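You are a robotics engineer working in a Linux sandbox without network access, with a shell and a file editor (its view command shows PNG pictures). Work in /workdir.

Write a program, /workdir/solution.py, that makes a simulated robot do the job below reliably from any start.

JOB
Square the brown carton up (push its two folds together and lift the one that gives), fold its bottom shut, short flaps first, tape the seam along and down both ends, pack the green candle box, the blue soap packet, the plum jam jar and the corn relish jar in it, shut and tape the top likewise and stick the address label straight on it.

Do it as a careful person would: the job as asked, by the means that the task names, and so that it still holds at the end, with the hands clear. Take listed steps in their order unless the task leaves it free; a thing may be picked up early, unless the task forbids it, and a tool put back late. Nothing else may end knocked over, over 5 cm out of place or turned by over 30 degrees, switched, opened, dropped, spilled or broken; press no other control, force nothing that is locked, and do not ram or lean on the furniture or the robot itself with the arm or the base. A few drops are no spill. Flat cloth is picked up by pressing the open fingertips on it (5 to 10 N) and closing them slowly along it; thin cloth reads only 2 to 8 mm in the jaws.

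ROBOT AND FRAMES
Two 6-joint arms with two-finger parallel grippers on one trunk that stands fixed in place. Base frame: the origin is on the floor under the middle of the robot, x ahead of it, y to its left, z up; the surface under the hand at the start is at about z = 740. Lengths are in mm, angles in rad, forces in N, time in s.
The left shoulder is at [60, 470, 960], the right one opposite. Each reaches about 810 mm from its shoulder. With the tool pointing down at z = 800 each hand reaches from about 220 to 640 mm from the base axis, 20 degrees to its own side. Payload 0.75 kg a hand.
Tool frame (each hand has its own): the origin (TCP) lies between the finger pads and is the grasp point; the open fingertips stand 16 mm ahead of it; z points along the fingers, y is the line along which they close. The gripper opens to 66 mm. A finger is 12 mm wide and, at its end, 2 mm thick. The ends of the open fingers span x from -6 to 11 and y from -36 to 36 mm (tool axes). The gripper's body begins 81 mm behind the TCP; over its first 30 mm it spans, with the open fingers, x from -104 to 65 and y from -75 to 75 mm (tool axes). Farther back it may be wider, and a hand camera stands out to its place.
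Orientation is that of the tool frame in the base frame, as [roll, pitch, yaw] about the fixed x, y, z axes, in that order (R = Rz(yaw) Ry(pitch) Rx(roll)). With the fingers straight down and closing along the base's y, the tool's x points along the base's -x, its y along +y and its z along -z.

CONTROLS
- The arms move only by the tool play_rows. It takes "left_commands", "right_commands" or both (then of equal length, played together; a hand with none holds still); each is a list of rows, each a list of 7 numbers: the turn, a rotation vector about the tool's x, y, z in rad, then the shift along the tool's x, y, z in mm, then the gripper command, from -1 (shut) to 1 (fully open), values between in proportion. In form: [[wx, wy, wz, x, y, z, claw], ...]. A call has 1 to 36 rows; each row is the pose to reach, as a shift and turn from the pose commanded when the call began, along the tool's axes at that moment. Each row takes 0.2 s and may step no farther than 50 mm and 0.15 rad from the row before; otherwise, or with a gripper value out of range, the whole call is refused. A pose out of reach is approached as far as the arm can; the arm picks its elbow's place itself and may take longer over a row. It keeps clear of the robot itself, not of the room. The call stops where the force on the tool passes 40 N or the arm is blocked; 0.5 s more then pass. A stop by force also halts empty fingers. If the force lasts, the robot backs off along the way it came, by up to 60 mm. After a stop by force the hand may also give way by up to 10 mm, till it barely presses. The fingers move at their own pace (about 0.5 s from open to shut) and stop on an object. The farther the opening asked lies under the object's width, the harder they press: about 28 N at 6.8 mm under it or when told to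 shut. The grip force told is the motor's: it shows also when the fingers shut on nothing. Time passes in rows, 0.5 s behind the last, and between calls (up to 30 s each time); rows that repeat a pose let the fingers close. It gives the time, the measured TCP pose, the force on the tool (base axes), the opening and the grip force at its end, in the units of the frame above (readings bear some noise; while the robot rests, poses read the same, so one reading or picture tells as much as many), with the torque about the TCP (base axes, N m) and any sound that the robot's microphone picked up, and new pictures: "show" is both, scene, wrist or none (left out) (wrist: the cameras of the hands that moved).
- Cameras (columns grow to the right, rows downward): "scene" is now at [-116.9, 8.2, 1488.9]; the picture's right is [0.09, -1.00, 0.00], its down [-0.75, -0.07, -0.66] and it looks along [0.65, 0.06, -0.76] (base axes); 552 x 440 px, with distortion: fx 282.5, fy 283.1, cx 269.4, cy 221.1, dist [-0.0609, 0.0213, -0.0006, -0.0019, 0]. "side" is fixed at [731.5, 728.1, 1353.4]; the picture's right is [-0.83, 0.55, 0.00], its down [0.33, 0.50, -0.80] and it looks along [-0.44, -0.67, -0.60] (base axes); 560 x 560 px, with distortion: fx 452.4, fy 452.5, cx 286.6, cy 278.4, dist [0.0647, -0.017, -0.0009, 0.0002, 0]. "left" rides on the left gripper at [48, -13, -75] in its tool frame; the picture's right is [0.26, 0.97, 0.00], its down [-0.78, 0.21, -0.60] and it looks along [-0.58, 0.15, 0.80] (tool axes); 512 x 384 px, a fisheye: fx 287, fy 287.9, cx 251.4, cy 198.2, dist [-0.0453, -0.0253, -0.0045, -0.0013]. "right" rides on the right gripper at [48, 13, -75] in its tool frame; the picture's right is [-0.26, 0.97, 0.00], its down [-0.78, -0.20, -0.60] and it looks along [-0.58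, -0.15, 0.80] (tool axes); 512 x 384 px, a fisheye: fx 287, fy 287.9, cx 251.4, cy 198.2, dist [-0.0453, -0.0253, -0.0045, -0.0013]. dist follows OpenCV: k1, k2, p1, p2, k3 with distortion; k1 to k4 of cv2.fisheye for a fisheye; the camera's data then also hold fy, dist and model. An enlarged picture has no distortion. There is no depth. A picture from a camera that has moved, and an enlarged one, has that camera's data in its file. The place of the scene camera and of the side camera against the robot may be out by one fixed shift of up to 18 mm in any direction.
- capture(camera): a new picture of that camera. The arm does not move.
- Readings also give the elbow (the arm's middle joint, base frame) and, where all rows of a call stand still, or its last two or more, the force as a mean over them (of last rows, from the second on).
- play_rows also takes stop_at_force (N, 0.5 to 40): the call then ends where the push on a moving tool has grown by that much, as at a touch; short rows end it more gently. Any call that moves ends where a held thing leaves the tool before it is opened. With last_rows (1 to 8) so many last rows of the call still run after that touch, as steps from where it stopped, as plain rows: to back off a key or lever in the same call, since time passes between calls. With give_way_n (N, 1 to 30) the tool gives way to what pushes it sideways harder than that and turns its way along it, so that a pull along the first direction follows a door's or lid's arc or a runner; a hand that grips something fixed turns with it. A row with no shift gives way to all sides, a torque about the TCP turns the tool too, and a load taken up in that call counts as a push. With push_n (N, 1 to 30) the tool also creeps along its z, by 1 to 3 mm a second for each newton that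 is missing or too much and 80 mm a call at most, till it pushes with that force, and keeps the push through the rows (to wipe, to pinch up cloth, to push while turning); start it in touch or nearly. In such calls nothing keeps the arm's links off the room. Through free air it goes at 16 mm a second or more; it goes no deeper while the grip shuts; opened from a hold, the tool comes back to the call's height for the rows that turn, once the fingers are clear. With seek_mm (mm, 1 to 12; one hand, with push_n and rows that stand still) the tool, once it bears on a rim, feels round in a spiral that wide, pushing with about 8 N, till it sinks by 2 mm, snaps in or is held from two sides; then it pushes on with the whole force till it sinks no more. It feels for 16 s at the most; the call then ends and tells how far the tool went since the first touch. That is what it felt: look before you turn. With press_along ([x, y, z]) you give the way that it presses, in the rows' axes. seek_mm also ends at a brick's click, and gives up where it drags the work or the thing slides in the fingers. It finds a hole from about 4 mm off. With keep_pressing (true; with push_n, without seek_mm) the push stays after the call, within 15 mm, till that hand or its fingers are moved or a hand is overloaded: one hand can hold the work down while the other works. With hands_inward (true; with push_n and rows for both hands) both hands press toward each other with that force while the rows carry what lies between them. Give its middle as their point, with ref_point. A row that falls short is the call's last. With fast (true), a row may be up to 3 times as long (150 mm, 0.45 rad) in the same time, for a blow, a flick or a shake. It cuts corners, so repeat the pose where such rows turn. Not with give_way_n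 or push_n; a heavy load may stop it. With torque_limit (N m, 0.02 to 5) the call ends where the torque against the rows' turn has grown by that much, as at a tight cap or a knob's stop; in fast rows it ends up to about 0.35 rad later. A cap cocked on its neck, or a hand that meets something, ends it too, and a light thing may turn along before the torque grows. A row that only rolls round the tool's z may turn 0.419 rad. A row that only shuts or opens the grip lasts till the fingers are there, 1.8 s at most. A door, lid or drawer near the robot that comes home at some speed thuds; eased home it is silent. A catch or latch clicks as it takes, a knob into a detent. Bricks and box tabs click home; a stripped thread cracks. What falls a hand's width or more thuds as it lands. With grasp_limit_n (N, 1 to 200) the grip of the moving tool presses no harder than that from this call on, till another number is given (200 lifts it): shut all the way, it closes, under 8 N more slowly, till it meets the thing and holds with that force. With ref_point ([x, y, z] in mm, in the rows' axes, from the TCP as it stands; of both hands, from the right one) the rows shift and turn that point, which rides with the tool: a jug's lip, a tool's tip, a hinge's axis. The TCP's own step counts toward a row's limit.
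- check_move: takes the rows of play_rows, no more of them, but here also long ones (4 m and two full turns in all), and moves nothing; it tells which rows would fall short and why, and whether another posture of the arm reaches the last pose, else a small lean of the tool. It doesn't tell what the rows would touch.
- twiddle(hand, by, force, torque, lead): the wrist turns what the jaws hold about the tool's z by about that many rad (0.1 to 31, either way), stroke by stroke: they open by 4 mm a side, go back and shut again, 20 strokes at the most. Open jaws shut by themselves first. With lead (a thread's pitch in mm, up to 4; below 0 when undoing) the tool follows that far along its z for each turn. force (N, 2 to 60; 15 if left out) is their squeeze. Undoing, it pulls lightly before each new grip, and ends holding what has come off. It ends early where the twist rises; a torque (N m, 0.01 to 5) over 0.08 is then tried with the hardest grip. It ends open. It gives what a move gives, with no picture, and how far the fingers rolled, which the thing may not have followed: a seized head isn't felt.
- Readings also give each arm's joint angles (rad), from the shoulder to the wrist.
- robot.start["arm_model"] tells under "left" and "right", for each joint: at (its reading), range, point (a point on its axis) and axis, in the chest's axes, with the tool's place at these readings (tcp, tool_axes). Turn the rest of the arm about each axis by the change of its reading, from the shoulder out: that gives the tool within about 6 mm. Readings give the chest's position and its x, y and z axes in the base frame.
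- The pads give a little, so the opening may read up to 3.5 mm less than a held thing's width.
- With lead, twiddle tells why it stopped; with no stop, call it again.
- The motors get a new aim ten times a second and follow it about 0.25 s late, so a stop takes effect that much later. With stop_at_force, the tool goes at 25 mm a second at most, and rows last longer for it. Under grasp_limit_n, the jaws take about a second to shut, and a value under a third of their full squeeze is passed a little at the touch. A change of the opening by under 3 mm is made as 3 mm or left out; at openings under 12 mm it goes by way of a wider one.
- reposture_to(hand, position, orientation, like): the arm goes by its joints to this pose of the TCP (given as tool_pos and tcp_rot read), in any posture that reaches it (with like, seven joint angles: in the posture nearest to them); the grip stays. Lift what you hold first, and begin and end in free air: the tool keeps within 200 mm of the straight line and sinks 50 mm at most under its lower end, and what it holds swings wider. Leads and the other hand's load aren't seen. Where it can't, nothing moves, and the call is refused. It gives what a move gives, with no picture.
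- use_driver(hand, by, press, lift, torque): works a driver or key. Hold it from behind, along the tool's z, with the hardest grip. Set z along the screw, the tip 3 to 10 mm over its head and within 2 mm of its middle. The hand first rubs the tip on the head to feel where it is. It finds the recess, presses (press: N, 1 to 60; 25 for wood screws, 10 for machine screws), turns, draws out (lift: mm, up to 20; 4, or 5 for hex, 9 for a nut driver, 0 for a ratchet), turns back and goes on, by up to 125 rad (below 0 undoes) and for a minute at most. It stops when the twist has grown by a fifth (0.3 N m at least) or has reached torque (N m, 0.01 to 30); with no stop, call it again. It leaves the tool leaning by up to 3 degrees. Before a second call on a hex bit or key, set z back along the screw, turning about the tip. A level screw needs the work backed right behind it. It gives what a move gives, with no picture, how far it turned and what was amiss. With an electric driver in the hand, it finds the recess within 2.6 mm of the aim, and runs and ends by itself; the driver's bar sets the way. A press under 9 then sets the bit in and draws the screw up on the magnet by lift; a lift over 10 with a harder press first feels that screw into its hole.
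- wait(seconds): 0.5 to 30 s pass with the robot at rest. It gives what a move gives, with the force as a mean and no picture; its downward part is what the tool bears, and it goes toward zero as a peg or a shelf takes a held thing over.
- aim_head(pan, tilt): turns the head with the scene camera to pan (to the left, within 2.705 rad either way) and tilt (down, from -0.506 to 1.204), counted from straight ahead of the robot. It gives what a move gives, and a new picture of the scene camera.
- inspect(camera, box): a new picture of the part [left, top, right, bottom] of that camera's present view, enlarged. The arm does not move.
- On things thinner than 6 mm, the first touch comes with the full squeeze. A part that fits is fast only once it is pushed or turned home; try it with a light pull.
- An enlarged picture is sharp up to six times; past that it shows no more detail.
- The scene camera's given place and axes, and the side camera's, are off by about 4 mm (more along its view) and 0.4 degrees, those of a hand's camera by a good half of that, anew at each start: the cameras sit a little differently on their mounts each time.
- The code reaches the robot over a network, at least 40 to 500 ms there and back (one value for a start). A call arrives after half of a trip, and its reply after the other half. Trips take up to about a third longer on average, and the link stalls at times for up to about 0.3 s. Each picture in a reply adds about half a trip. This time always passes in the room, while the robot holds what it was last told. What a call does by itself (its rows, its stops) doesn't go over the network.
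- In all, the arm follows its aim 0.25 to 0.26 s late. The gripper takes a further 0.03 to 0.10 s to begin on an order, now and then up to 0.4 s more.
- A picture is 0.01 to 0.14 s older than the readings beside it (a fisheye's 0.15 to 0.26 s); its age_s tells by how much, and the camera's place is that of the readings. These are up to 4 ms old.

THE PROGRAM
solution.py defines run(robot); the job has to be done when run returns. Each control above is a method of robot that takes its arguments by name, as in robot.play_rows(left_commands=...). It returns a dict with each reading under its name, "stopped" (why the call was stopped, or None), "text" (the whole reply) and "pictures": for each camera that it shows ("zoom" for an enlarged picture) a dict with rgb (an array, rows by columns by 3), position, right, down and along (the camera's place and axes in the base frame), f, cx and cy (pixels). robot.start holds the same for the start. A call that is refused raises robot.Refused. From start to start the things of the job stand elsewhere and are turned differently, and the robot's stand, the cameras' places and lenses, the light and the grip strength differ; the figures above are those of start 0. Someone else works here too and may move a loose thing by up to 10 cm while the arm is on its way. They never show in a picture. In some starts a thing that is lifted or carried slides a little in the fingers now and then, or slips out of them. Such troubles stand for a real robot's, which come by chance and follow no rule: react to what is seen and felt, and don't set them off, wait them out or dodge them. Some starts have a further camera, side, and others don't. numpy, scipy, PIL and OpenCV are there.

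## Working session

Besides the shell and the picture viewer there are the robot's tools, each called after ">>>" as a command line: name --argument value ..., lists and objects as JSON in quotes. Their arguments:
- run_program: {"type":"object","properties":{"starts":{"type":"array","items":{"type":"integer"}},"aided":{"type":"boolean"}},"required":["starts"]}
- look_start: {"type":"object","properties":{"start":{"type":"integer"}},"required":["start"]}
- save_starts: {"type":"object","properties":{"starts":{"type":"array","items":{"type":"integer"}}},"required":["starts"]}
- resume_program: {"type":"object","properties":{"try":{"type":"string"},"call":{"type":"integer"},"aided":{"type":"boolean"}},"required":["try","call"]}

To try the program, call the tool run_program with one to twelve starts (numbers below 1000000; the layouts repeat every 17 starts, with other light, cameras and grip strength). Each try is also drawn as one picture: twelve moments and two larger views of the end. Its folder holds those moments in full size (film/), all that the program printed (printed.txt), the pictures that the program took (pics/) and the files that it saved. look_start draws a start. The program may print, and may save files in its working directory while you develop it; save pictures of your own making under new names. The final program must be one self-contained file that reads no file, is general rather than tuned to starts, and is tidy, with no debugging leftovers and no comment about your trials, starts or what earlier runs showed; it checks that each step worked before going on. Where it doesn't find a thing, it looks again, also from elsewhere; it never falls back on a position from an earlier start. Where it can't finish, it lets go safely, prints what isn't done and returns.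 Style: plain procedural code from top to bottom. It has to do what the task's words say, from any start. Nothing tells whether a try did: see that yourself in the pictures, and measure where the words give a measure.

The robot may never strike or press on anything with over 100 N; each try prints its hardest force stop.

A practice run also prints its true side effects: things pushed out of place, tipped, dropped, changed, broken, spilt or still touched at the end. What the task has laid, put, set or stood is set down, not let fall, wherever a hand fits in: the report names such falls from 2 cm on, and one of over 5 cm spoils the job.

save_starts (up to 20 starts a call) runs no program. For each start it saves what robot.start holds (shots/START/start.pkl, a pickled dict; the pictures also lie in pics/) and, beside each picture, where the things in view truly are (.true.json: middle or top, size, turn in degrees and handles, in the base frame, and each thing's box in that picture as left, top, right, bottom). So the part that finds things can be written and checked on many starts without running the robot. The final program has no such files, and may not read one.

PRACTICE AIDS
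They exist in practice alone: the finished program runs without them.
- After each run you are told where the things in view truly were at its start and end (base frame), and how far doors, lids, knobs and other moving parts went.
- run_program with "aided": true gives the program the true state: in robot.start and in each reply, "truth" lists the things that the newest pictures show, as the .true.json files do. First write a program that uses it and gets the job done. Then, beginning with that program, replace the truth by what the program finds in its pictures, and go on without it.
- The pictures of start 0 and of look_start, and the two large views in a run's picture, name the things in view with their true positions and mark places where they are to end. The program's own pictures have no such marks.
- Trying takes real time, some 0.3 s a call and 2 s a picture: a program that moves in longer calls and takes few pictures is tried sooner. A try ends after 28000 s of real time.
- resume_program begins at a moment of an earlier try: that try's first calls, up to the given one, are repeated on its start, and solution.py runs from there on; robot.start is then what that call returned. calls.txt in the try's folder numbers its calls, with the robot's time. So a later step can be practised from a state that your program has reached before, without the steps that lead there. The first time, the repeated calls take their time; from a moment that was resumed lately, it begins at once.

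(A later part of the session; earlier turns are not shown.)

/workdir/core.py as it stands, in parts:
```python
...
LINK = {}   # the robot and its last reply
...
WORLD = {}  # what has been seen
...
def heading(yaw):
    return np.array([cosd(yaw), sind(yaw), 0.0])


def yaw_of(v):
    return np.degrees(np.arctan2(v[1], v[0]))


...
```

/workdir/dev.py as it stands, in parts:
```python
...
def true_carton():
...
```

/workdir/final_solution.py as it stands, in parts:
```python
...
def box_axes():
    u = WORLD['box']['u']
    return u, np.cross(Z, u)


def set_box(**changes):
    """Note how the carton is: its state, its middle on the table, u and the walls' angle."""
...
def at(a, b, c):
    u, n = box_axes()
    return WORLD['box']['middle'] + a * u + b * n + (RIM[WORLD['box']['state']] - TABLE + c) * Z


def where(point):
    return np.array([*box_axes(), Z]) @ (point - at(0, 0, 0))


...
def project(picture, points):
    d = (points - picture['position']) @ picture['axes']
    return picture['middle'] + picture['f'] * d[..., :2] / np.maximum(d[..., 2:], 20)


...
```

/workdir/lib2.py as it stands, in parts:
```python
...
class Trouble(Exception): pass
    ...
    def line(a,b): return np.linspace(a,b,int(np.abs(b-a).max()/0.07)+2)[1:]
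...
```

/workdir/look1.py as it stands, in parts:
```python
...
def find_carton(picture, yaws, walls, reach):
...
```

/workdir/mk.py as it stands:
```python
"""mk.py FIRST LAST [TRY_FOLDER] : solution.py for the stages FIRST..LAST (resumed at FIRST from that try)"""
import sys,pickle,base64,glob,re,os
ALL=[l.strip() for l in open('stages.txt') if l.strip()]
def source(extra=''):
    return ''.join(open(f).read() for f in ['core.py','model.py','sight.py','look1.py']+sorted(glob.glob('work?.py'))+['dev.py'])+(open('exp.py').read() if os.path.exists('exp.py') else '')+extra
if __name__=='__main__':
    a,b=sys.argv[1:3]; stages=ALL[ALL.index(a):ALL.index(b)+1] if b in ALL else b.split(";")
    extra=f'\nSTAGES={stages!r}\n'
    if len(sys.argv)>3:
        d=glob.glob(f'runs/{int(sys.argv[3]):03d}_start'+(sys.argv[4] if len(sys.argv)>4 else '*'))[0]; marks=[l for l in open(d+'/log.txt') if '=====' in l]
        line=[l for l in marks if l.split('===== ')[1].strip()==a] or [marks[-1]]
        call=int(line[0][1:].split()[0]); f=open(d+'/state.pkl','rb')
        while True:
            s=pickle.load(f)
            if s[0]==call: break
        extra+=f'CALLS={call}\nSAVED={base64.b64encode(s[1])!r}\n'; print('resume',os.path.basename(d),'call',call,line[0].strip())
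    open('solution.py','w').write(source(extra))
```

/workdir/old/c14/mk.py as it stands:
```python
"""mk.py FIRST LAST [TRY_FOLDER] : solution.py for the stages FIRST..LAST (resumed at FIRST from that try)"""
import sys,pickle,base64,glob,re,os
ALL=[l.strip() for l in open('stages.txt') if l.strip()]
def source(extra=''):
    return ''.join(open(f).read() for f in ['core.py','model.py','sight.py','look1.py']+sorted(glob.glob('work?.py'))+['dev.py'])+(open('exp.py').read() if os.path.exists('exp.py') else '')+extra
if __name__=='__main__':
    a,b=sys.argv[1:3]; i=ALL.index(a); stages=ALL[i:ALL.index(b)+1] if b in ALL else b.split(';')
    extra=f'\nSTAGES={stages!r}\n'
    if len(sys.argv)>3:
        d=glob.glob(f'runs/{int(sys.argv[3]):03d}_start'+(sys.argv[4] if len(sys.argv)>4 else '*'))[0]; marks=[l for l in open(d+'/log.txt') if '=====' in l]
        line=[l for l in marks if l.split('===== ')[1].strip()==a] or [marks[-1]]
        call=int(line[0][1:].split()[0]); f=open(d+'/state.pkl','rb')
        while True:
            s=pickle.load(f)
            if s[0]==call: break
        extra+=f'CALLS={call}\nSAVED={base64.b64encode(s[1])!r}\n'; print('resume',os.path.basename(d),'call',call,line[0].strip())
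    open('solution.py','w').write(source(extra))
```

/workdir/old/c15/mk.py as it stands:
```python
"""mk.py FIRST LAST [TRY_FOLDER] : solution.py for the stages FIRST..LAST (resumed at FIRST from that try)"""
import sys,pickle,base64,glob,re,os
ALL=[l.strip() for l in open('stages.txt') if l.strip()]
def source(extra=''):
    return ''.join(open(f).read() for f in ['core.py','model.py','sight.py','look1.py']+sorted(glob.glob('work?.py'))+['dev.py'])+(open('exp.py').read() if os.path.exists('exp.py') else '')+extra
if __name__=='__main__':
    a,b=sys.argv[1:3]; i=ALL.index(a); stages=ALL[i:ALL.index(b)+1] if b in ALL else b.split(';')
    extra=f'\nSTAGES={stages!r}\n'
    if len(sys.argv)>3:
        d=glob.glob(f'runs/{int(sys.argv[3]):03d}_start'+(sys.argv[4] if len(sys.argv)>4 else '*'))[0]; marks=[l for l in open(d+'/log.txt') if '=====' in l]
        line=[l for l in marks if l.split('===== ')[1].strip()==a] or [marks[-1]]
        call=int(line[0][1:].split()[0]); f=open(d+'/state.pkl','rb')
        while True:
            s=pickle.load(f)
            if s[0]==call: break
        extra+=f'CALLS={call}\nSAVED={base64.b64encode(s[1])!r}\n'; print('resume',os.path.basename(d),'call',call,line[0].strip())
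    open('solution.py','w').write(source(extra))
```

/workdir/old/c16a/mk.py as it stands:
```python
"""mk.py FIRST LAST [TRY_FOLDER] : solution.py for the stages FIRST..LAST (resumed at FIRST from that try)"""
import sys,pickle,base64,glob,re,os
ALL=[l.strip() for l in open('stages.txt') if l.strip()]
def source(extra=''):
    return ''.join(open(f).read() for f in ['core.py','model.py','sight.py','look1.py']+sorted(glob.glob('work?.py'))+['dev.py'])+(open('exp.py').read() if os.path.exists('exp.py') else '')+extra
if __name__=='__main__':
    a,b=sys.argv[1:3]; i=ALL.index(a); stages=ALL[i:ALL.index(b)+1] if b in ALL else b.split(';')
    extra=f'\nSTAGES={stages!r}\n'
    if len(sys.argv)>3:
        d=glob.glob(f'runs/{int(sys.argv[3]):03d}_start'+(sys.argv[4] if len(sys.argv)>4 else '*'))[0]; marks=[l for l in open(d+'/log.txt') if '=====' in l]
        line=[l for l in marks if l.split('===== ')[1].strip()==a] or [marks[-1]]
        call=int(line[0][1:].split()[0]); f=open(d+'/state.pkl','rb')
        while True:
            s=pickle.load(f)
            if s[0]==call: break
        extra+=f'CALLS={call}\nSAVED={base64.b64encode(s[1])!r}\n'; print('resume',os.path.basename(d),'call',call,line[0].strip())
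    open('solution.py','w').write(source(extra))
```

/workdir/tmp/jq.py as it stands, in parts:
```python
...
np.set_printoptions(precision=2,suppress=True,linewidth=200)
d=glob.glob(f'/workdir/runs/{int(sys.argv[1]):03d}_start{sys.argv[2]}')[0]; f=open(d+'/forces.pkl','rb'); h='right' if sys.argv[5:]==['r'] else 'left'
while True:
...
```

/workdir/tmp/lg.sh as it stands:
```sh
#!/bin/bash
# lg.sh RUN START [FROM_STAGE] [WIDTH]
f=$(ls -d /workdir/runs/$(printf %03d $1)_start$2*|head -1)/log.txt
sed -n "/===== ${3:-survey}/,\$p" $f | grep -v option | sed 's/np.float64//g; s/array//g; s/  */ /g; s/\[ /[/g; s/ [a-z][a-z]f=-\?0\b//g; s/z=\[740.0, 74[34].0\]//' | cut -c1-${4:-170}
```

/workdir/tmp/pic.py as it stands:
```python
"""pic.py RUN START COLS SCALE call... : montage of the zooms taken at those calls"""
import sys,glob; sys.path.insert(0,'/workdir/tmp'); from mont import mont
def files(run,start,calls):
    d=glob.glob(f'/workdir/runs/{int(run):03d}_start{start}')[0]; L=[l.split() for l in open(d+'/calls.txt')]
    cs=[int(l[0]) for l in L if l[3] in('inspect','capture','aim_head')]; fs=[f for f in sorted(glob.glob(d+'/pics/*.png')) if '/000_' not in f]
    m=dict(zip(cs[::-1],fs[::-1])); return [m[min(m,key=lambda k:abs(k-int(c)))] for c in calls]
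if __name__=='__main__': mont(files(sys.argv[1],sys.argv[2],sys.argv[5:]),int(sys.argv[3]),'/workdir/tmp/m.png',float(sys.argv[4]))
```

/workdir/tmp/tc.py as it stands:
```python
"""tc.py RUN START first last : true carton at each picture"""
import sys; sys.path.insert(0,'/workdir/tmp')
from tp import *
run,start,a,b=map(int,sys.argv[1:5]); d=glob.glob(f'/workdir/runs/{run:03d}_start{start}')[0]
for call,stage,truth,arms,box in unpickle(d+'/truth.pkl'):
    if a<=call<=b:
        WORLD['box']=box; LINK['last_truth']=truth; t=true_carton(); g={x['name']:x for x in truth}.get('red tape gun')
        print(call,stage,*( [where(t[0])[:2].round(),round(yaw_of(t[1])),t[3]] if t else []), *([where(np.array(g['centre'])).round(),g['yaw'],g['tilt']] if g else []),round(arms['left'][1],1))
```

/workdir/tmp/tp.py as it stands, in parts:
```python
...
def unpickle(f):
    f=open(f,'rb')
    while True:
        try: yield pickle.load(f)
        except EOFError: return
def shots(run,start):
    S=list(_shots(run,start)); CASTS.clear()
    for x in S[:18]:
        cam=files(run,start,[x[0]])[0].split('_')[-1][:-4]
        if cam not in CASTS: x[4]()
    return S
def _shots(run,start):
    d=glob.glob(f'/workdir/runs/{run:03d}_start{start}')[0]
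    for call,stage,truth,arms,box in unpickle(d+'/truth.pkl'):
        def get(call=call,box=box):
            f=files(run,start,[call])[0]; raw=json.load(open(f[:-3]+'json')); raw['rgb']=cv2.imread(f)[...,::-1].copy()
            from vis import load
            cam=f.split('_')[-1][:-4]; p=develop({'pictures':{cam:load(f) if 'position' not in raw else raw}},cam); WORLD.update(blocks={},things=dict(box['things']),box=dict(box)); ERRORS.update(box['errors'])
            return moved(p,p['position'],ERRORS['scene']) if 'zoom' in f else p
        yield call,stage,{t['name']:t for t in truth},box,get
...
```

View /workdir/tmp/m.png

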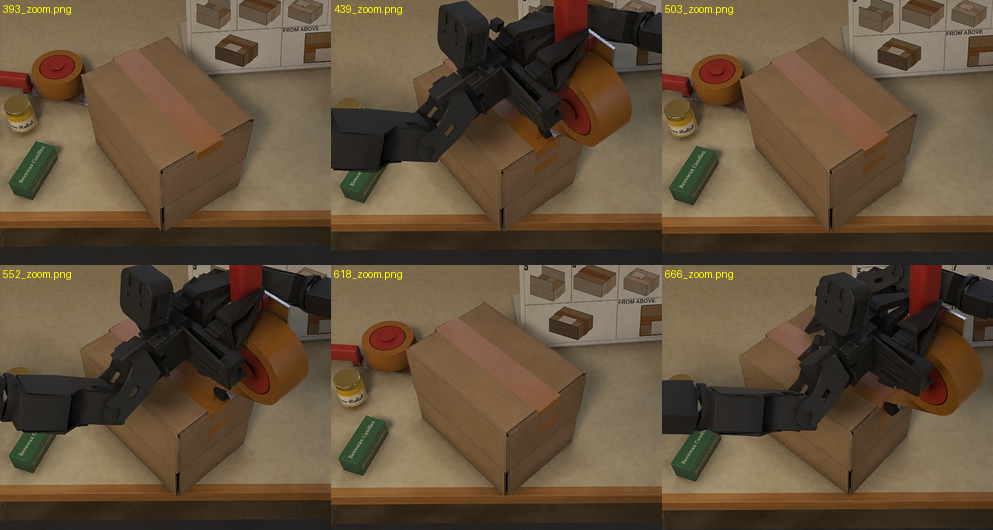

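```bash
cd /workdir && export OMP_NUM_THREADS=1 && cat > tmp/wall.py <<'E'
"""wall.py RUN START:call ... : rectified near wall (b right-to-left, c down), 2 px per mm"""
import sys; sys.path.insert(0,'/workdir/tmp')
from tp import *
out=[]
for arg in sys.argv[2:]:
    start,calls=arg.split(':'); S={s[0]:s for s in shots(int(sys.argv[1]),int(start))}
    for call in map(int,calls.split(',')):
        p=S[call][4](); x,m,_=find_carton(p,(0,),(0,),40); set_box(middle=x[:2],u=heading(x[3]),wall=x[4])
        P=np.array([[at(-123.5,b,c) for b in np.arange(60,-60,-.6)] for c in np.arange(10,-100,-.6)]); uv=project(p,P).astype(np.float32)
        im=cv2.remap(np.ascontiguousarray(p['rgb']).astype(np.float32),uv[...,0],uv[...,1],1); im=(im*200/np.percentile(im,95)).clip(0,255).astype(np.uint8)[...,::-1].copy()
        for c in range(0,-61,-15): cv2.line(im,(0,int((10-c)/.6)),(12,int((10-c)/.6)),(255,255,255))
        cv2.putText(im,f'{start}:{call}',(20,175),0,.5,(0,255,255)); out.append(im)
while len(out)%6: out.append(out[0]*0)
cv2.imwrite('/workdir/tmp/m.png',np.vstack([np.hstack(out[i:i+6]) for i in range(0,len(out),6)]))
E
for s in 72 74 75 79; do echo $s $(grep -A1 "===== tape_along" runs/097_start$s/log.txt | grep look | cut -d' ' -f1 | tr -d '[' | tr '\n' ' '); done; python3 tmp/wall.py 97 78:349,393,454,501,565,611 $(for s in 72 74 75 79 81 83 51; do echo $s:$(grep -A1 "===== tape_along" runs/097_start$s/log.txt | grep look | cut -d' ' -f1 | tr -d '[' | paste -sd,); done | head -6)
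```

```text
72 227 491
74 252 508
75 207 465
79 234
```

View /workdir/tmp/m.png

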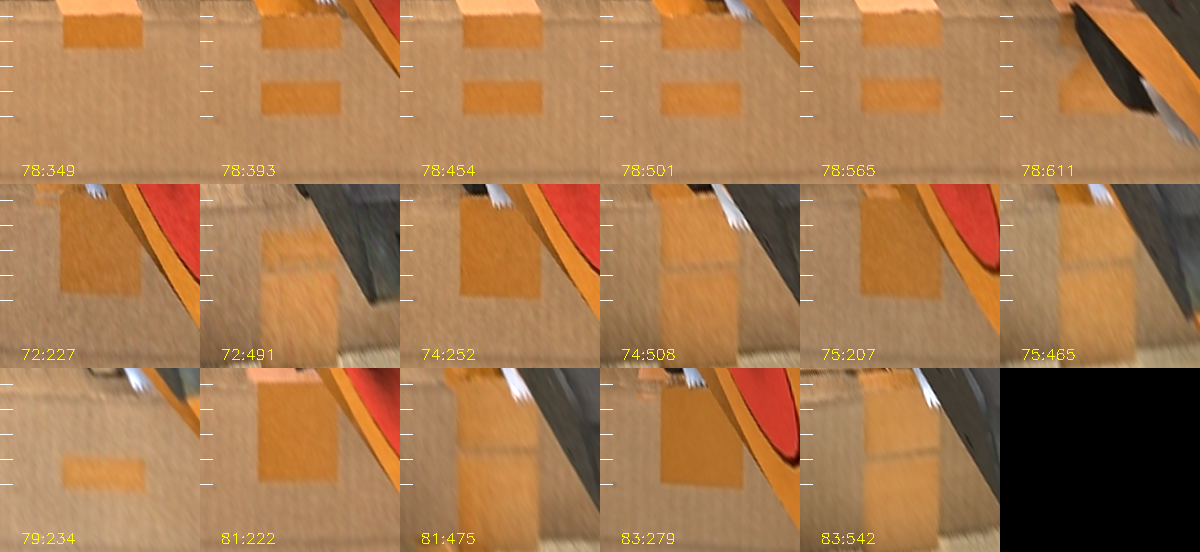

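```bash
cd /workdir && export OMP_NUM_THREADS=1 && tmp/lg.sh 97 84 "tape_far_end() #" 130 | grep -v '!! \[.heard' | head -24; python3 tmp/tc.py 97 84 495 542; tmp/lg.sh 97 80 "take_gun() #" 130 | head -12;  python3 tmp/tc.py 97 80 455 490; python3 tmp/pic.py 97 80 3 0.6 464 472 483
```

```text
[503 1049.0] ===== tape_far_end() #
[504 1049.0] look [339. 7.] yaw 40 wall 91 m 0.84 err [-3. -3. -1. 2.] btf=90 ftf=90 ltf=90 rtf=90
[506 1055.9] look [340. 7.] yaw 41 wall 91 m 0.84 err [-1. -3. -0. 2.] btf=90 ftf=90 ltf=90 rtf=90
[511 1064.0] roller [118. -0. 32.] lag [2, 0, -2] F [1, 0, 8] 21.8 
[512 1069.9] roller [148. -1. 25.] lag [3, 3, -3] F [3, -3, 1] 21.8 
[513 1069.9] held [6. 2. -10. 1. -2. 1.] m 0.63 roller [150. -3. 14.] err c [-6. -2. -1.] h [-6. -1. 2.]
[516 1072.7] held [5. 4. -9. 1. -2. 1.] m 0.65 roller [154. -1. 4.] err c [-4. -3. -2.] h [-3. -2. -1.]
[517 1076.2] roller [121. -3. 8.] lag [-3, 1, -6] F [-2, 5, 6] 21.8 
[518 1077.3] roller [119. -3. 8.] lag [-2, 1, -6] F [-4, 4, 5] 21.8 
[519 1081.2] roller [135. -3. -4.] lag [-18, -5, -5] F [-10, 4, 7] 21.8 heard: rip
[520 1082.4] roller [135. -5. -2.] lag [-20, -5, -7] F [-11, 4, 6] 21.8 
[521 1085.3] roller [128. -7. -23.] lag [-14, -2, -10] F [-5, -2, -3] 23.0 heard: rip
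[523 1096.3] roller [101. -6. -8.] lag [-3, 0, -13] F [-2, 4, 0] 23.4 heard: rip, rip
[524 1099.6] roller [163. 29. 50.] lag [1, 1, 0] F [-2, 5, 6] 22.4 heard: rip
[525 1101.0] ===== put_gun_back() #
[530 1107.8] held [12. -1. -15. 0. -2. -4.] m 0.61 roller [439. 194. 99.] err c [-11. 1. -4.] h [1. 1. -8.]
[542 1147.7] look [339. 7.] yaw 40 wall 90 m 0.89 err [-3. -2. -1. 1.] 
[542 1147.7] tape [18. 18. 17. 16. 16. 17. 16. 14. 12. 11. 11. 11. 10. 9. 10. 9. 9. 9. 10.]
[542 1147.7] tape [21. 1. -0.]
[542 1147.7] TROUBLE the tape does not cover the seam and both ends seal:2239
[549 1158.6] marks [5905. 5598. 3703.]
[550 1158.6] look [339. 7.] yaw 40 wall 90 m 0.91 err [-4. -3. -1. 1.] 
[551 1158.6] saw tape [589. 492. -94.] m 0.76 err [4. -6. -0.]
[551 1158.6] ===== fold_long_flaps() #
504 tape_far_end [5. 1.] 41 btf=90 ftf=90 ltf=90 rtf=90 [ 98.  -1. 163.] -142.0 89 21.8
506 tape_far_end [4. 0.] 41 btf=90 ftf=90 ltf=90 rtf=90 [ 97.  -1. 163.] -142.0 89 21.8
513 tape_far_end [4. 0.] 41 btf=90 ftf=90 ltf=90 [295.  -4.  71.] -141.0 87 21.8
516 tape_far_end [4. 0.] 41 btf=90 ftf=90 ltf=90 [299.  -0.  56.] -140.0 86 21.8
530 put_gun_back [4. 0.] 41 btf=90 ftf=90 ltf=90 [428. 195. 251.] -104.0 92 22.4
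539 put_gun_back [4. 0.] 41 btf=90 ftf=90 ltf=90 rtf=90 65.6
542 put_gun_back [4. 0.] 41  [506. 212. -74.] -94.0 0 65.6
[447 941.3] ===== take_gun() #
[451 953.0] saw tape [546. 415. -87.] m 0.90 err [-4. 2. 1.]
[458 970.4] gun up l: e=[0.3 -0.1 -14.5] F=[-0. 0. -8.] gap=22 r: e=[7.5 -3.3 13.7] F=[10. 6. 10.] gap=66
[458 970.4] ===== tape_near_end() #
[459 976.8] roller [-152. 24. 6.] lag [-4, 2, 21] F [-3, -5, 3] 21.6 
[467 984.8] held [-2. -9. 19. -2. 4. 5.] m 0.60 roller [-158. 1. -9.] err c [-3. 20. 9.] h [-9. 28. 12.]
[472 989.9] held [1. -10. 25. -1. 6. 5.] m 0.68 roller [-169. -0. -15.] err c [-4. 17. 8.] h [-7. 22. 9.]
[473 992.5] roller [-141. 3. -38.] lag [1, 1, -1] F [3, 4, 7] 21.6 
[474 992.5] !! ['stopped in row 5 (left hand): the held thing left the tool; the commanded pose is now the measured one']
[474 994.9] TROUBLE stopped in row 5 (left hand): the held thing left the tool; the commanded pose is now the measured one seal:22
[480 1008.0] !! ["left hand out of reach, approached as far as the arm can: row 19 (row 19: the arm can't take that pose from this
[482 1018.8] marks [4835. 5221. 3440.]
467 tape_near_end [-1. -6.] 44 btf=90 ftf=90 ltf=90 rtf=90 [-209.  -38.  120.] 141.0 79 21.6
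472 tape_near_end [-1. -6.] 44 btf=90 ftf=90 ltf=90 rtf=90 [-207.  -25.  120.] 179.0 84 21.6
482 tape_near_end [-5. -7.] 44  0.0
483 tape_near_end [-5. -7.] 44  0.0
484 tape_near_end [-3. -8.] 44  0.0
485 tape_near_end [-3. -8.] 44  0.0
486 tape_near_end [-3. -8.] 44  0.0
489 fold_long_flaps [ 1. -8.] 44 btf=53 ftf=53 ltf=90 rtf=88 0.0
```

View /workdir/tmp/m.png

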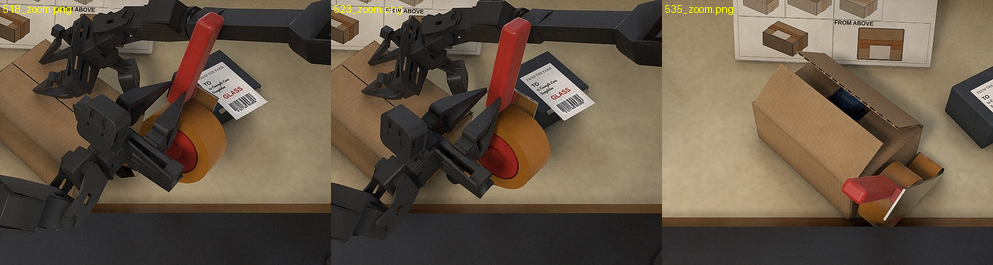

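```bash
cd /workdir && export OMP_NUM_THREADS=1 && for d in runs/09[47]_start*; do echo -n "${d##*start}: "; grep -E -A1 "\] (caged|bent) " $d/log.txt | sed -E 's/.* r: e=/e/; s/ gap.*//; s/.*true.*wall/w/; s/  */ /g; s/\[ /[/g' | grep -v '^--' | tr '\n' ' '; echo; done; python3 tmp/pic.py 97 76 3 0.6 99 106 115; tmp/lg.sh 97 83 "square_up()" 150 | head -22
```

```text
51: e[5.9 -5.7 10. ] F=[-7. -14. 12.] w 94 tilt=1 z=740  e[3.2 2.7 8.1] F=[0. 1. 10.] w 112  e[-1.2 -2.8 -4.4] F=[-2. -3. 10.] w 135  
52: e[2.2 -5.6 7.7] F=[-7. -10. 12.] w 95  e[1.5 2.1 4.5] F=[2. 3. 12.] w 114  e[-0.9 -6. -5.7] F=[-6. -8. 12.] w 135  
53: e[5.4 -6.5 8.3] F=[-7. -12. 13.] w 94 tilt=1 z=740  e[2.4 2.7 5.5] F=[-1. 2. 11.] w 113 tilt=1 z=740  e[-1.5 -2.8 -6.5] F=[-4. -5. 10.] w 135  
54: e[5.4 -4.6 8.6] F=[-6. -10. 14.] w 96  e[4.1 3.3 4.3] F=[-1. 1. 11.] w 115  e[-0.5 -3.9 -4.6] F=[-4. -5. 11.] w 135  
56: e[4.8 -3.4 10.1] F=[-5. -13. 13.] w 96  e[4.6 3. 6.9] F=[0. 2. 11.] w 114  e[0.9 -5.5 -3.5] F=[-4. -8. 12.] w 135  
57: e[4.5 -6.7 7.8] F=[-5. -14. 15.] w 96  e[1.9 2.9 3.6] F=[1. 3. 11.] w 115  e[-3.5 -4.7 -4.7] F=[-4. -6. 11.] w 135  
59: e[4. -4.1 32.4] F=[-0. -6. 16.] w 94  e[-1.8 3.9 5.6] F=[4. 4. 11.] w 112  e[-4. -0.9 -7.6] F=[-0. -2. 11.] w 135  
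60: e[5.7 -9.9 8.7] F=[-9. -14. 13.] w 95  e[3. -0.2 5.4] F=[1. 1. 11.] w 115  e[-2.6 -5.9 -3.8] F=[-4. -5. 10.] w 135  
61: e[4.4 -4.8 8.7] F=[-7. -11. 12.] w 96 tilt=1 z=740  e[2.6 3.8 5. ] F=[2. 3. 11.] w 114  e[-1.8 -3. -5.5] F=[-3. -5. 11.] w 135  
62: 
65: e[4.4 -5.3 9.4] F=[-5. -13. 14.] w 94 tilt=1 z=740  e[-0.7 5.7 4.4] F=[-2. 2. 12.] w 115  e[-0.9 -2. -4.3] F=[-4. -5. 12.] w 135  
66: e[7. -7.8 8.7] F=[-7. -11. 12.] w 93 tilt=1 z=740  e[0.8 3.8 6.2] F=[-0. 2. 11.] w 113  e[-0.1 -3.4 -5.4] F=[-4. -4. 12.] w 135  
51: e[3. -5.9 8.3] F=[-6. -14. 13.] w 94  e[1.3 0.2 8. ] F=[1. 1. 10.] w 112  e[-1.3 -3.2 -5.1] F=[-3. -5. 10.] w 135  
68: e[4.2 -5.3 7.9] F=[-6. -14. 14.] w 95  e[1.4 3.2 4.1] F=[1. 4. 10.] w 115  e[-0.5 -4.5 -5.2] F=[-2. -5. 12.] w 135  
72: e[5.7 -6.7 7. ] F=[-5. -11. 12.] w 95  e[-0.4 2.3 2.6] F=[-0. 2. 10.] w 115  e[-2.5 -3.9 -6.1] F=[-5. -6. 10.] w 135  
74: e[5.6 -5.3 9.1] F=[-5. -12. 14.] w 95 tilt=1 z=740  e[5. 2.2 6.6] F=[1. 3. 12.] w 113  e[-2.2 -2.7 -4.8] F=[-2. -3. 10.] w 135  
75: e[4.1 -3.9 6.1] F=[-4. -8. 12.] w 95  e[2.6 -0.2 6.1] F=[-0. -0. 10.] w 112 tilt=1 z=740  e[-1.5 -2.5 -7.4] F=[2. 2. 11.] w 135  
76: e[3.1 -3.3 32.1] F=[-2. -4. 15.] w 94  e[-4. 0.2 -5.7] F=[3. 1. 14.] w 135  
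78: e[2.5 -2.6 7.4] F=[-7. -8. 13.] w 96  e[1. 2.4 5.3] F=[-0. 1. 12.] w 114 tilt=1 z=740  e[-2.7 -3.2 -4.9] F=[-4. -3. 12.] w 135  
79: e[3.6 -4.8 8.5] F=[-1. -7. 15.] w 96 tilt=1 z=740  e[-0.5 3. 4.4] F=[2. 3. 12.] w 114  e[-0.6 -4.5 -6. ] F=[-2. -5. 12.] w 135  
80: e[3. -4.1 8.9] F=[-8. -12. 13.] w 94  e[1.4 4.6 6.6] F=[2. 2. 10.] w 114  e[-2.4 -1. -4.5] F=[-3. -6. 11.] w 135  
81: e[1.6 -3.9 9.3] F=[-6. -12. 12.] w 97 tilt=1 z=740  e[-1.7 2.2 5.7] F=[1. 1. 10.] w 114  e[-4.3 -2.5 -4.7] F=[-3. -5. 11.] w 135  
83: e[-4.9 -6.2 -30.2] F=[1. 1. 2.] w 37  e[-7. -11.3 -36.4] F=[-2. -1. 0.] w 30  e[-8.1 -13.3 -35.9] F=[-5. -5. 2.] w 21  e[5.4 -3.4 8.1] F=[-4. -7. 14.] w 94  e[1.9 4. 7.3] F=[-4. 0. 10.] w 113  e[0.7 1.8 -5.2] F=[-2. -1. 11.] w 135  
84: e[4.8 -5.5 8.9] F=[-5. -13. 12.] w 95 tilt=1 z=740  e[2.2 1.5 6.9] F=[-1. -1. 10.] w 113 tilt=1 z=740  e[-1.2 -3.7 -5.2] F=[-4. -7. 10.] w 135  
[74 146.5] ===== square_up()
[78 160.8] look [386. -6.] yaw 106 wall 2 m 0.90 err [4. 2. 0. 0.] 
[91 172.3] touch -0.8 -8.7
[101 181.2] squeezed at 7.8 l: e=[2.9 0.2 0.6] F=[-8. 23. 0.] gap=0 r: e=[-1. 0.6 -0.1] F=[4. -22. 0.] gap=57
[103 184.3] lifted -9.5 l: e=[2.9 0.2 0.8] F=[-8. 15. -1.] gap=0 r: e=[0.5 2.2 6.9] F=[1. -15. 3.] gap=56
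[104 184.3] true [377. 17.] yaw 107 wall 31 tilt=1 z=740 
[105 186.1] arc l: e=[4.5 -0.7 -1.5] F=[-2. 12. -6.] gap=0 r: e=[-0.3 4.3 11. ] F=[-4. -15. 9.] gap=55
[106 187.8] arc l: e=[4.3 -1.2 0.9] F=[-5. 9. 1.] gap=0 r: e=[-2.2 5.4 10.4] F=[-0. -2. 3.] gap=55
[107 189.4] arc l: e=[4.3 0.2 1.6] F=[-5. 8. 1.] gap=0 r: e=[0.3 1.9 8. ] F=[5. 2. 5.] gap=54
[115 198.9] caged l: e=[4.8 -1.8 1.1] F=[-3. 2. 2.] gap=0 r: e=[-4.9 -6.2 -30.2] F=[1. 1. 2.] gap=66
[116 198.9] true [416. -111.] yaw 105 wall 37 
[125 211.5] bent l: e=[-0. -1.4 -2.9] F=[0. -1. -3.] gap=0 r: e=[-7. -11.3 -36.4] F=[-2. -1. 0.] gap=66
[126 211.5] true [408. -91.] yaw 102 wall 30 
[133 218.1] bent l: e=[-0. -1.4 -2.8] F=[1. -1. -2.] gap=0 r: e=[-8.1 -13.3 -35.9] F=[-5. -5. 2.] gap=66
[134 218.1] true [404. -76.] yaw 100 wall 21 
[136 220.3] look [408. -74.] yaw 100 wall 21 m 0.95 err [4. 2. -0. 0.] 
[136 220.3] TROUBLE the carton did not open open_carton:1379 g:2369 square_up:1298
[143 232.3] marks [11637. 8135. 11628. 10187. 7354.]
[144 232.3] look [408. -74.] yaw 100 wall 21 m 0.91 err [4. 2. -0. -0.] 
[145 232.3] saw tape [594. 378. -80.] m 0.73
[145 232.3] saw candle [303. 457. -5.] m 0.83 err [3. 2. 3.]
[145 232.3] saw soap [455. 301. -119.] m 0.60 err [5. 3. -6.]
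```

View /workdir/tmp/m.png

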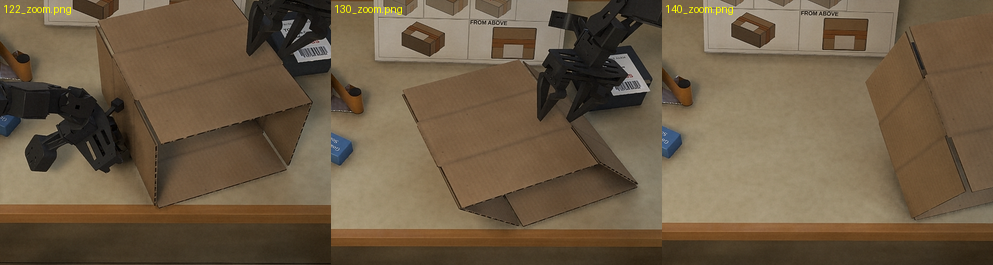

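```bash
cd /workdir && export OMP_NUM_THREADS=1 && cat > tmp/t2.py <<'E'
import sys; sys.path.insert(0,'/workdir/tmp')
from tp import *
for d in sorted(glob.glob('runs/09[47]_start*')):
    last=None; out=[]; prev=None; F={c:v for c,v in unpickle(d+'/forces.pkl')}
    for call,stage,truth,arms,box in unpickle(d+'/truth.pkl'):
        if 'state' not in box: continue
        WORLD['box']=box; LINK['last_truth']=truth; t=true_carton()
        if not t: continue
        if stage=='tape_along' and prev=='tape_near_end':
            f=F[max(c for c in F if c<call)-2]['right'][4]
            out.append(f'{(where(t[0])-where(last[0]))[:2].round()} {yaw_of(t[1])-yaw_of(last[1]):.0f} F{(np.array([*box_axes(),Z])@f).round()}')
        last,prev=t,stage
    print(d[5:8],d.split('start')[1],' | '.join(out).replace('.','').replace('  ',' '))
E
python3 tmp/t2.py; grep -h -B0 "roller" runs/09[47]_start*/log.txt | grep -E "roller \[ *1[2-4][0-9]\. +-?[0-9]+\. +-[2-6][0-9]\.\]" | sed -E 's/.*roller//; s/  */ /g; s/heard://; s/F \[.*\] ([0-9])/\1/; s/[.,] / /g; s/lag//' | tr '\n' ';'
```

```text
094 51 [0 0] 0 F[10 1 19]
094 52 [0 0] 0 F[ 9 -0 20] | [0 0] 0 F[10 -0 21]
094 53 [0 0] 0 F[ 8 -1 21] | [0 0] 0 F[ 9 -2 20]
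094 54 [0 0] 0 F[ 8 1 20] | [0 0] 0 F[11 -1 19]
094 56 [0 0] 0 F[ 8 -1 21] | [0 0] 0 F[16 -2 20]
094 57 [0 0] 0 F[ 9 1 19] | [0 0] 0 F[14 1 22]
094 59 [0 0] 0 F[10 1 20] | [-1 1] 0 F[11 -1 21]
094 60 [ 0 -1] 0 F[ 8 -0 23] | [ 0 -0] 0 F[15 -1 23]
094 61 [0 0] 0 F[10 1 22] | [0 0] 0 F[13 -2 22]
094 62 
094 65 [0 0] 0 F[11 0 19] | [0 0] 0 F[11 0 20]
094 66 [ 0 -0] 0 F[13 2 21] | [-1 1] 0 F[14 -0 22]
097 51 [-1 1] 0 F[11 2 19] | [0 0] 0 F[11 0 19]
097 68 [0 0] 0 F[11 0 19] | [0 0] 0 F[16 1 21]
097 72 [0 0] 0 F[11 1 19] | [0 0] 0 F[14 -0 20]
097 74 [-1 1] 0 F[10 1 21] | [-1 0] 0 F[12 -1 22]
097 75 [0 0] 0 F[ 8 1 20] | [0 0] 0 F[ 8 -2 18]
097 76 
097 78 [0 0] 0 F[ 8 -1 21] | [0 0] 0 F[14 1 19] | [0 0] 0 F[10 -0 18] | [-0 -1] 0 F[ 8 0 20]
097 79 [ 0 -0] 0 F[ 8 -1 21]
097 80 [-1 -1] 0 F[13 0 21]
097 81 [ 1 -1] 0 F[ 9 1 22] | [0 0] 0 F[16 0 20]
097 83 [0 0] 0 F[ 9 -0 20] | [0 0] 0 F[14 -2 19]
097 84 [0 0] 0 F[ 9 -0 20] | [0 0] 0 F[14 1 21] | [0 0] 0 F[12 1 19]
 [137 -1 -55.]  [-20 -9 -1] 22.1  rip rip; [120 0 -41.]  [-11 -4 -1] 24.3  snap; [139 -1 -51.]  [-22 -9 -5] 21.8  rip rip; [124 1 -42.]  [-11 -3 -1] 24.3  snap; [139 -5 -42.]  [-21 -5 -5] 21.8  rip rip; [121 0 -25.]  [-8 -2 -2] 23.4  snap ripheard: snap; [138 -1 -53.]  [-20 -9 -6] 21.8  rip rip; [128 2 -38.]  [-13 -5 -6] 23.8  snap; [133 -6 -38.]  [-17 -2 -4] 21.8  rip rip; [124 0 -28.]  [-13 -3 1] 23.1  rip snap; [136 -0 -51.]  [-18 -8 -5] 21.8  rip rip; [124 3 -42.]  [-11 -5 -2] 23.8  snap; [136 -6 -38.]  [-19 -3 -5] 21.8  rip; [122 -1 -25.]  [-9 -1 -2] 23.8  ripheard: rip snap; [134 -3 -55.]  [-17 -6 -2] 21.8  rip rip; [122 -1 -41.]  [-10 -2 -2] 23.1  snap; [139 -9 -42.]  [-22 -2 -3] 21.8  rip rip; [123 -3 -25.]  [-11 0 -2] 23.4  snap; [140 -1 -52.]  [-23 -9 -4] 21.6  rip rip; [128 2 -40.]  [-15 -3 -3] 23.4  snap; [136 -6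 -38.]  [-22 -5 -5] 21.6  rip; [121 -1 -22.]  [-11 -2 -5] 23.4  ripheard: rip snap; [139 -2 -55.]  [-21 -8 -5] 21.6  rip rip; [126 2 -40.]  [-12 -5 -4] 23.6  snap; [137 -5 -39.]  [-20 -5 -5] 21.6  rip rip; [122 3 -25.]  [-10 -3 -2] 23.6  snap; [132 0 -57.]  [-19 -9 -5] 21.8  rip rip; [135 -6 -42.]  [-21 -3 -4] 21.6  rip rip; [124 -2 -23.]  [-12 0 -5] 23.1  rip snap; [139 1 -54.]  [-21 -8 -7] 21.6  rip rip; [126 1 -38.]  [-11 -3 -6] 23.5  snap; [139 -6 -37.]  [-21 -3 -6] 21.6  rip; [130 0 -24.]  [-14 -3 -4] 23.0  ripheard: rip snap; [138 -1 -50.]  [-20 -8 -5] 21.7  rip rip; [122 2 -40.]  [-10 -3 -2] 23.6  snap; [142 -6 -38.]  [-23 -6 -7] 21.7  rip rip; [121 2 -28.]  [-9 -2 2] 23.6  snap ripheard: snap; [138 2 -52.]  [-21 -10 -3] 21.6  rip rip; [126 4 -41.]  [-13 -6 -2] 23.5  snap; [139 -5 -38.]  [-20 -5 -6] 21.6  rip; [127 0 -26.]  [-12 -2 -1] 23.0  ripheard: rip snap; [137 -1 -53.]  [-19 -7 -4] 21.8  rip rip; [140 -6 -40.]  [-22 -5 -6] 21.9  rip; [139 -1 -55.]  [-21 -8 -3] 21.8  rip rip; [124 1 -40.]  [-10 -3 -4] 23.6  snap; [139 -6 -37.]  [-22 -5 -4] 21.8  rip; [122 1 -27.]  [-9 -1 0] 23.6  ripheard: snap; [139 1 -55.]  [-22 -9 -3] 21.7  rip rip; [125 1 -39.]  [-13 -4 -4] 23.8  snap; [136 -3 -39.]  [-21 -5 -5] 21.7  rip; [121 1 -26.]  [-10 -2 -1] 23.8  ripheard: rip snap; [137 -1 -54.]  [-20 -8 -3] 21.6  rip rip; [128 2 -41.]  [-15 -4 -2] 22.8  snap; [136 -4 -38.]  [-19 -5 -4] 21.6  rip; [123 -1 -22.]  [-11 -1 -5] 23.1  ripheard: rip snap; [137 -1 -55.]  [-19 -7 -6] 21.6  rip rip; [124 1 -40.]  [-10 -3 -4] 23.4  snap; [138 -4 -38.]  [-21 -6 -4] 21.6  rip; [124 1 -28.]  [-11 -2 1] 23.4  ripheard: rip snap; [140 0 -55.]  [-21 -12 -5] 21.9  rip rip; [138 -2 -53.]  [-20 -8 -5] 21.6  rip rip; [126 3 -42.]  [-13 -5 0] 23.1  snap; [143 -1 -52.]  [-25 -9 -7] 21.9  rip rip; [125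 1 -37.]  [-12 -4 -6] 24.0  snap; [120 -7 -37.]  [-4 3 -14] 25.4 ; [120 -6 -39.]  [-4 2 -12] 25.4 ; [121 -6 -38.]  [-4 2 -12] 24.8 ; [132 -0 -52.]  [-19 -9 -3] 21.6  rip rip; [124 3 -45.]  [-14 -4 1] 24.0  snap; [135 -2 -52.]  [-20 -8 -4] 21.6  rip rip; [122 3 -40.]  [-13 -5 -3] 23.5  snap; [134 -6 -38.]  [-19 -3 -5] 21.6  rip rip; [123 -1 -27.]  [-12 -1 0] 23.0  rip snap; [137 -1 -50.]  [-20 -8 -5] 21.6  rip rip; [128 2 -44.]  [-14 -3 1] 23.5  snap; [142 -8 -36.]  [-24 -4 -7] 21.6  rip; [127 0 -28.]  [-13 -2 0] 23.1  ripheard: snap; [136 -3 -56.]  [-18 -6 -3] 21.8  rip rip; [123 -0 -38.]  [-12 -4 -4] 23.0  snap; [128 -7 -23.]  [-14 -2 -10] 23.0  rip; [138 -5 -38.]  [-21 -6 -5] 21.8  rip; [122 0 -26.]  [-11 -2 0] 23.7  ripheard: rip snap;
```

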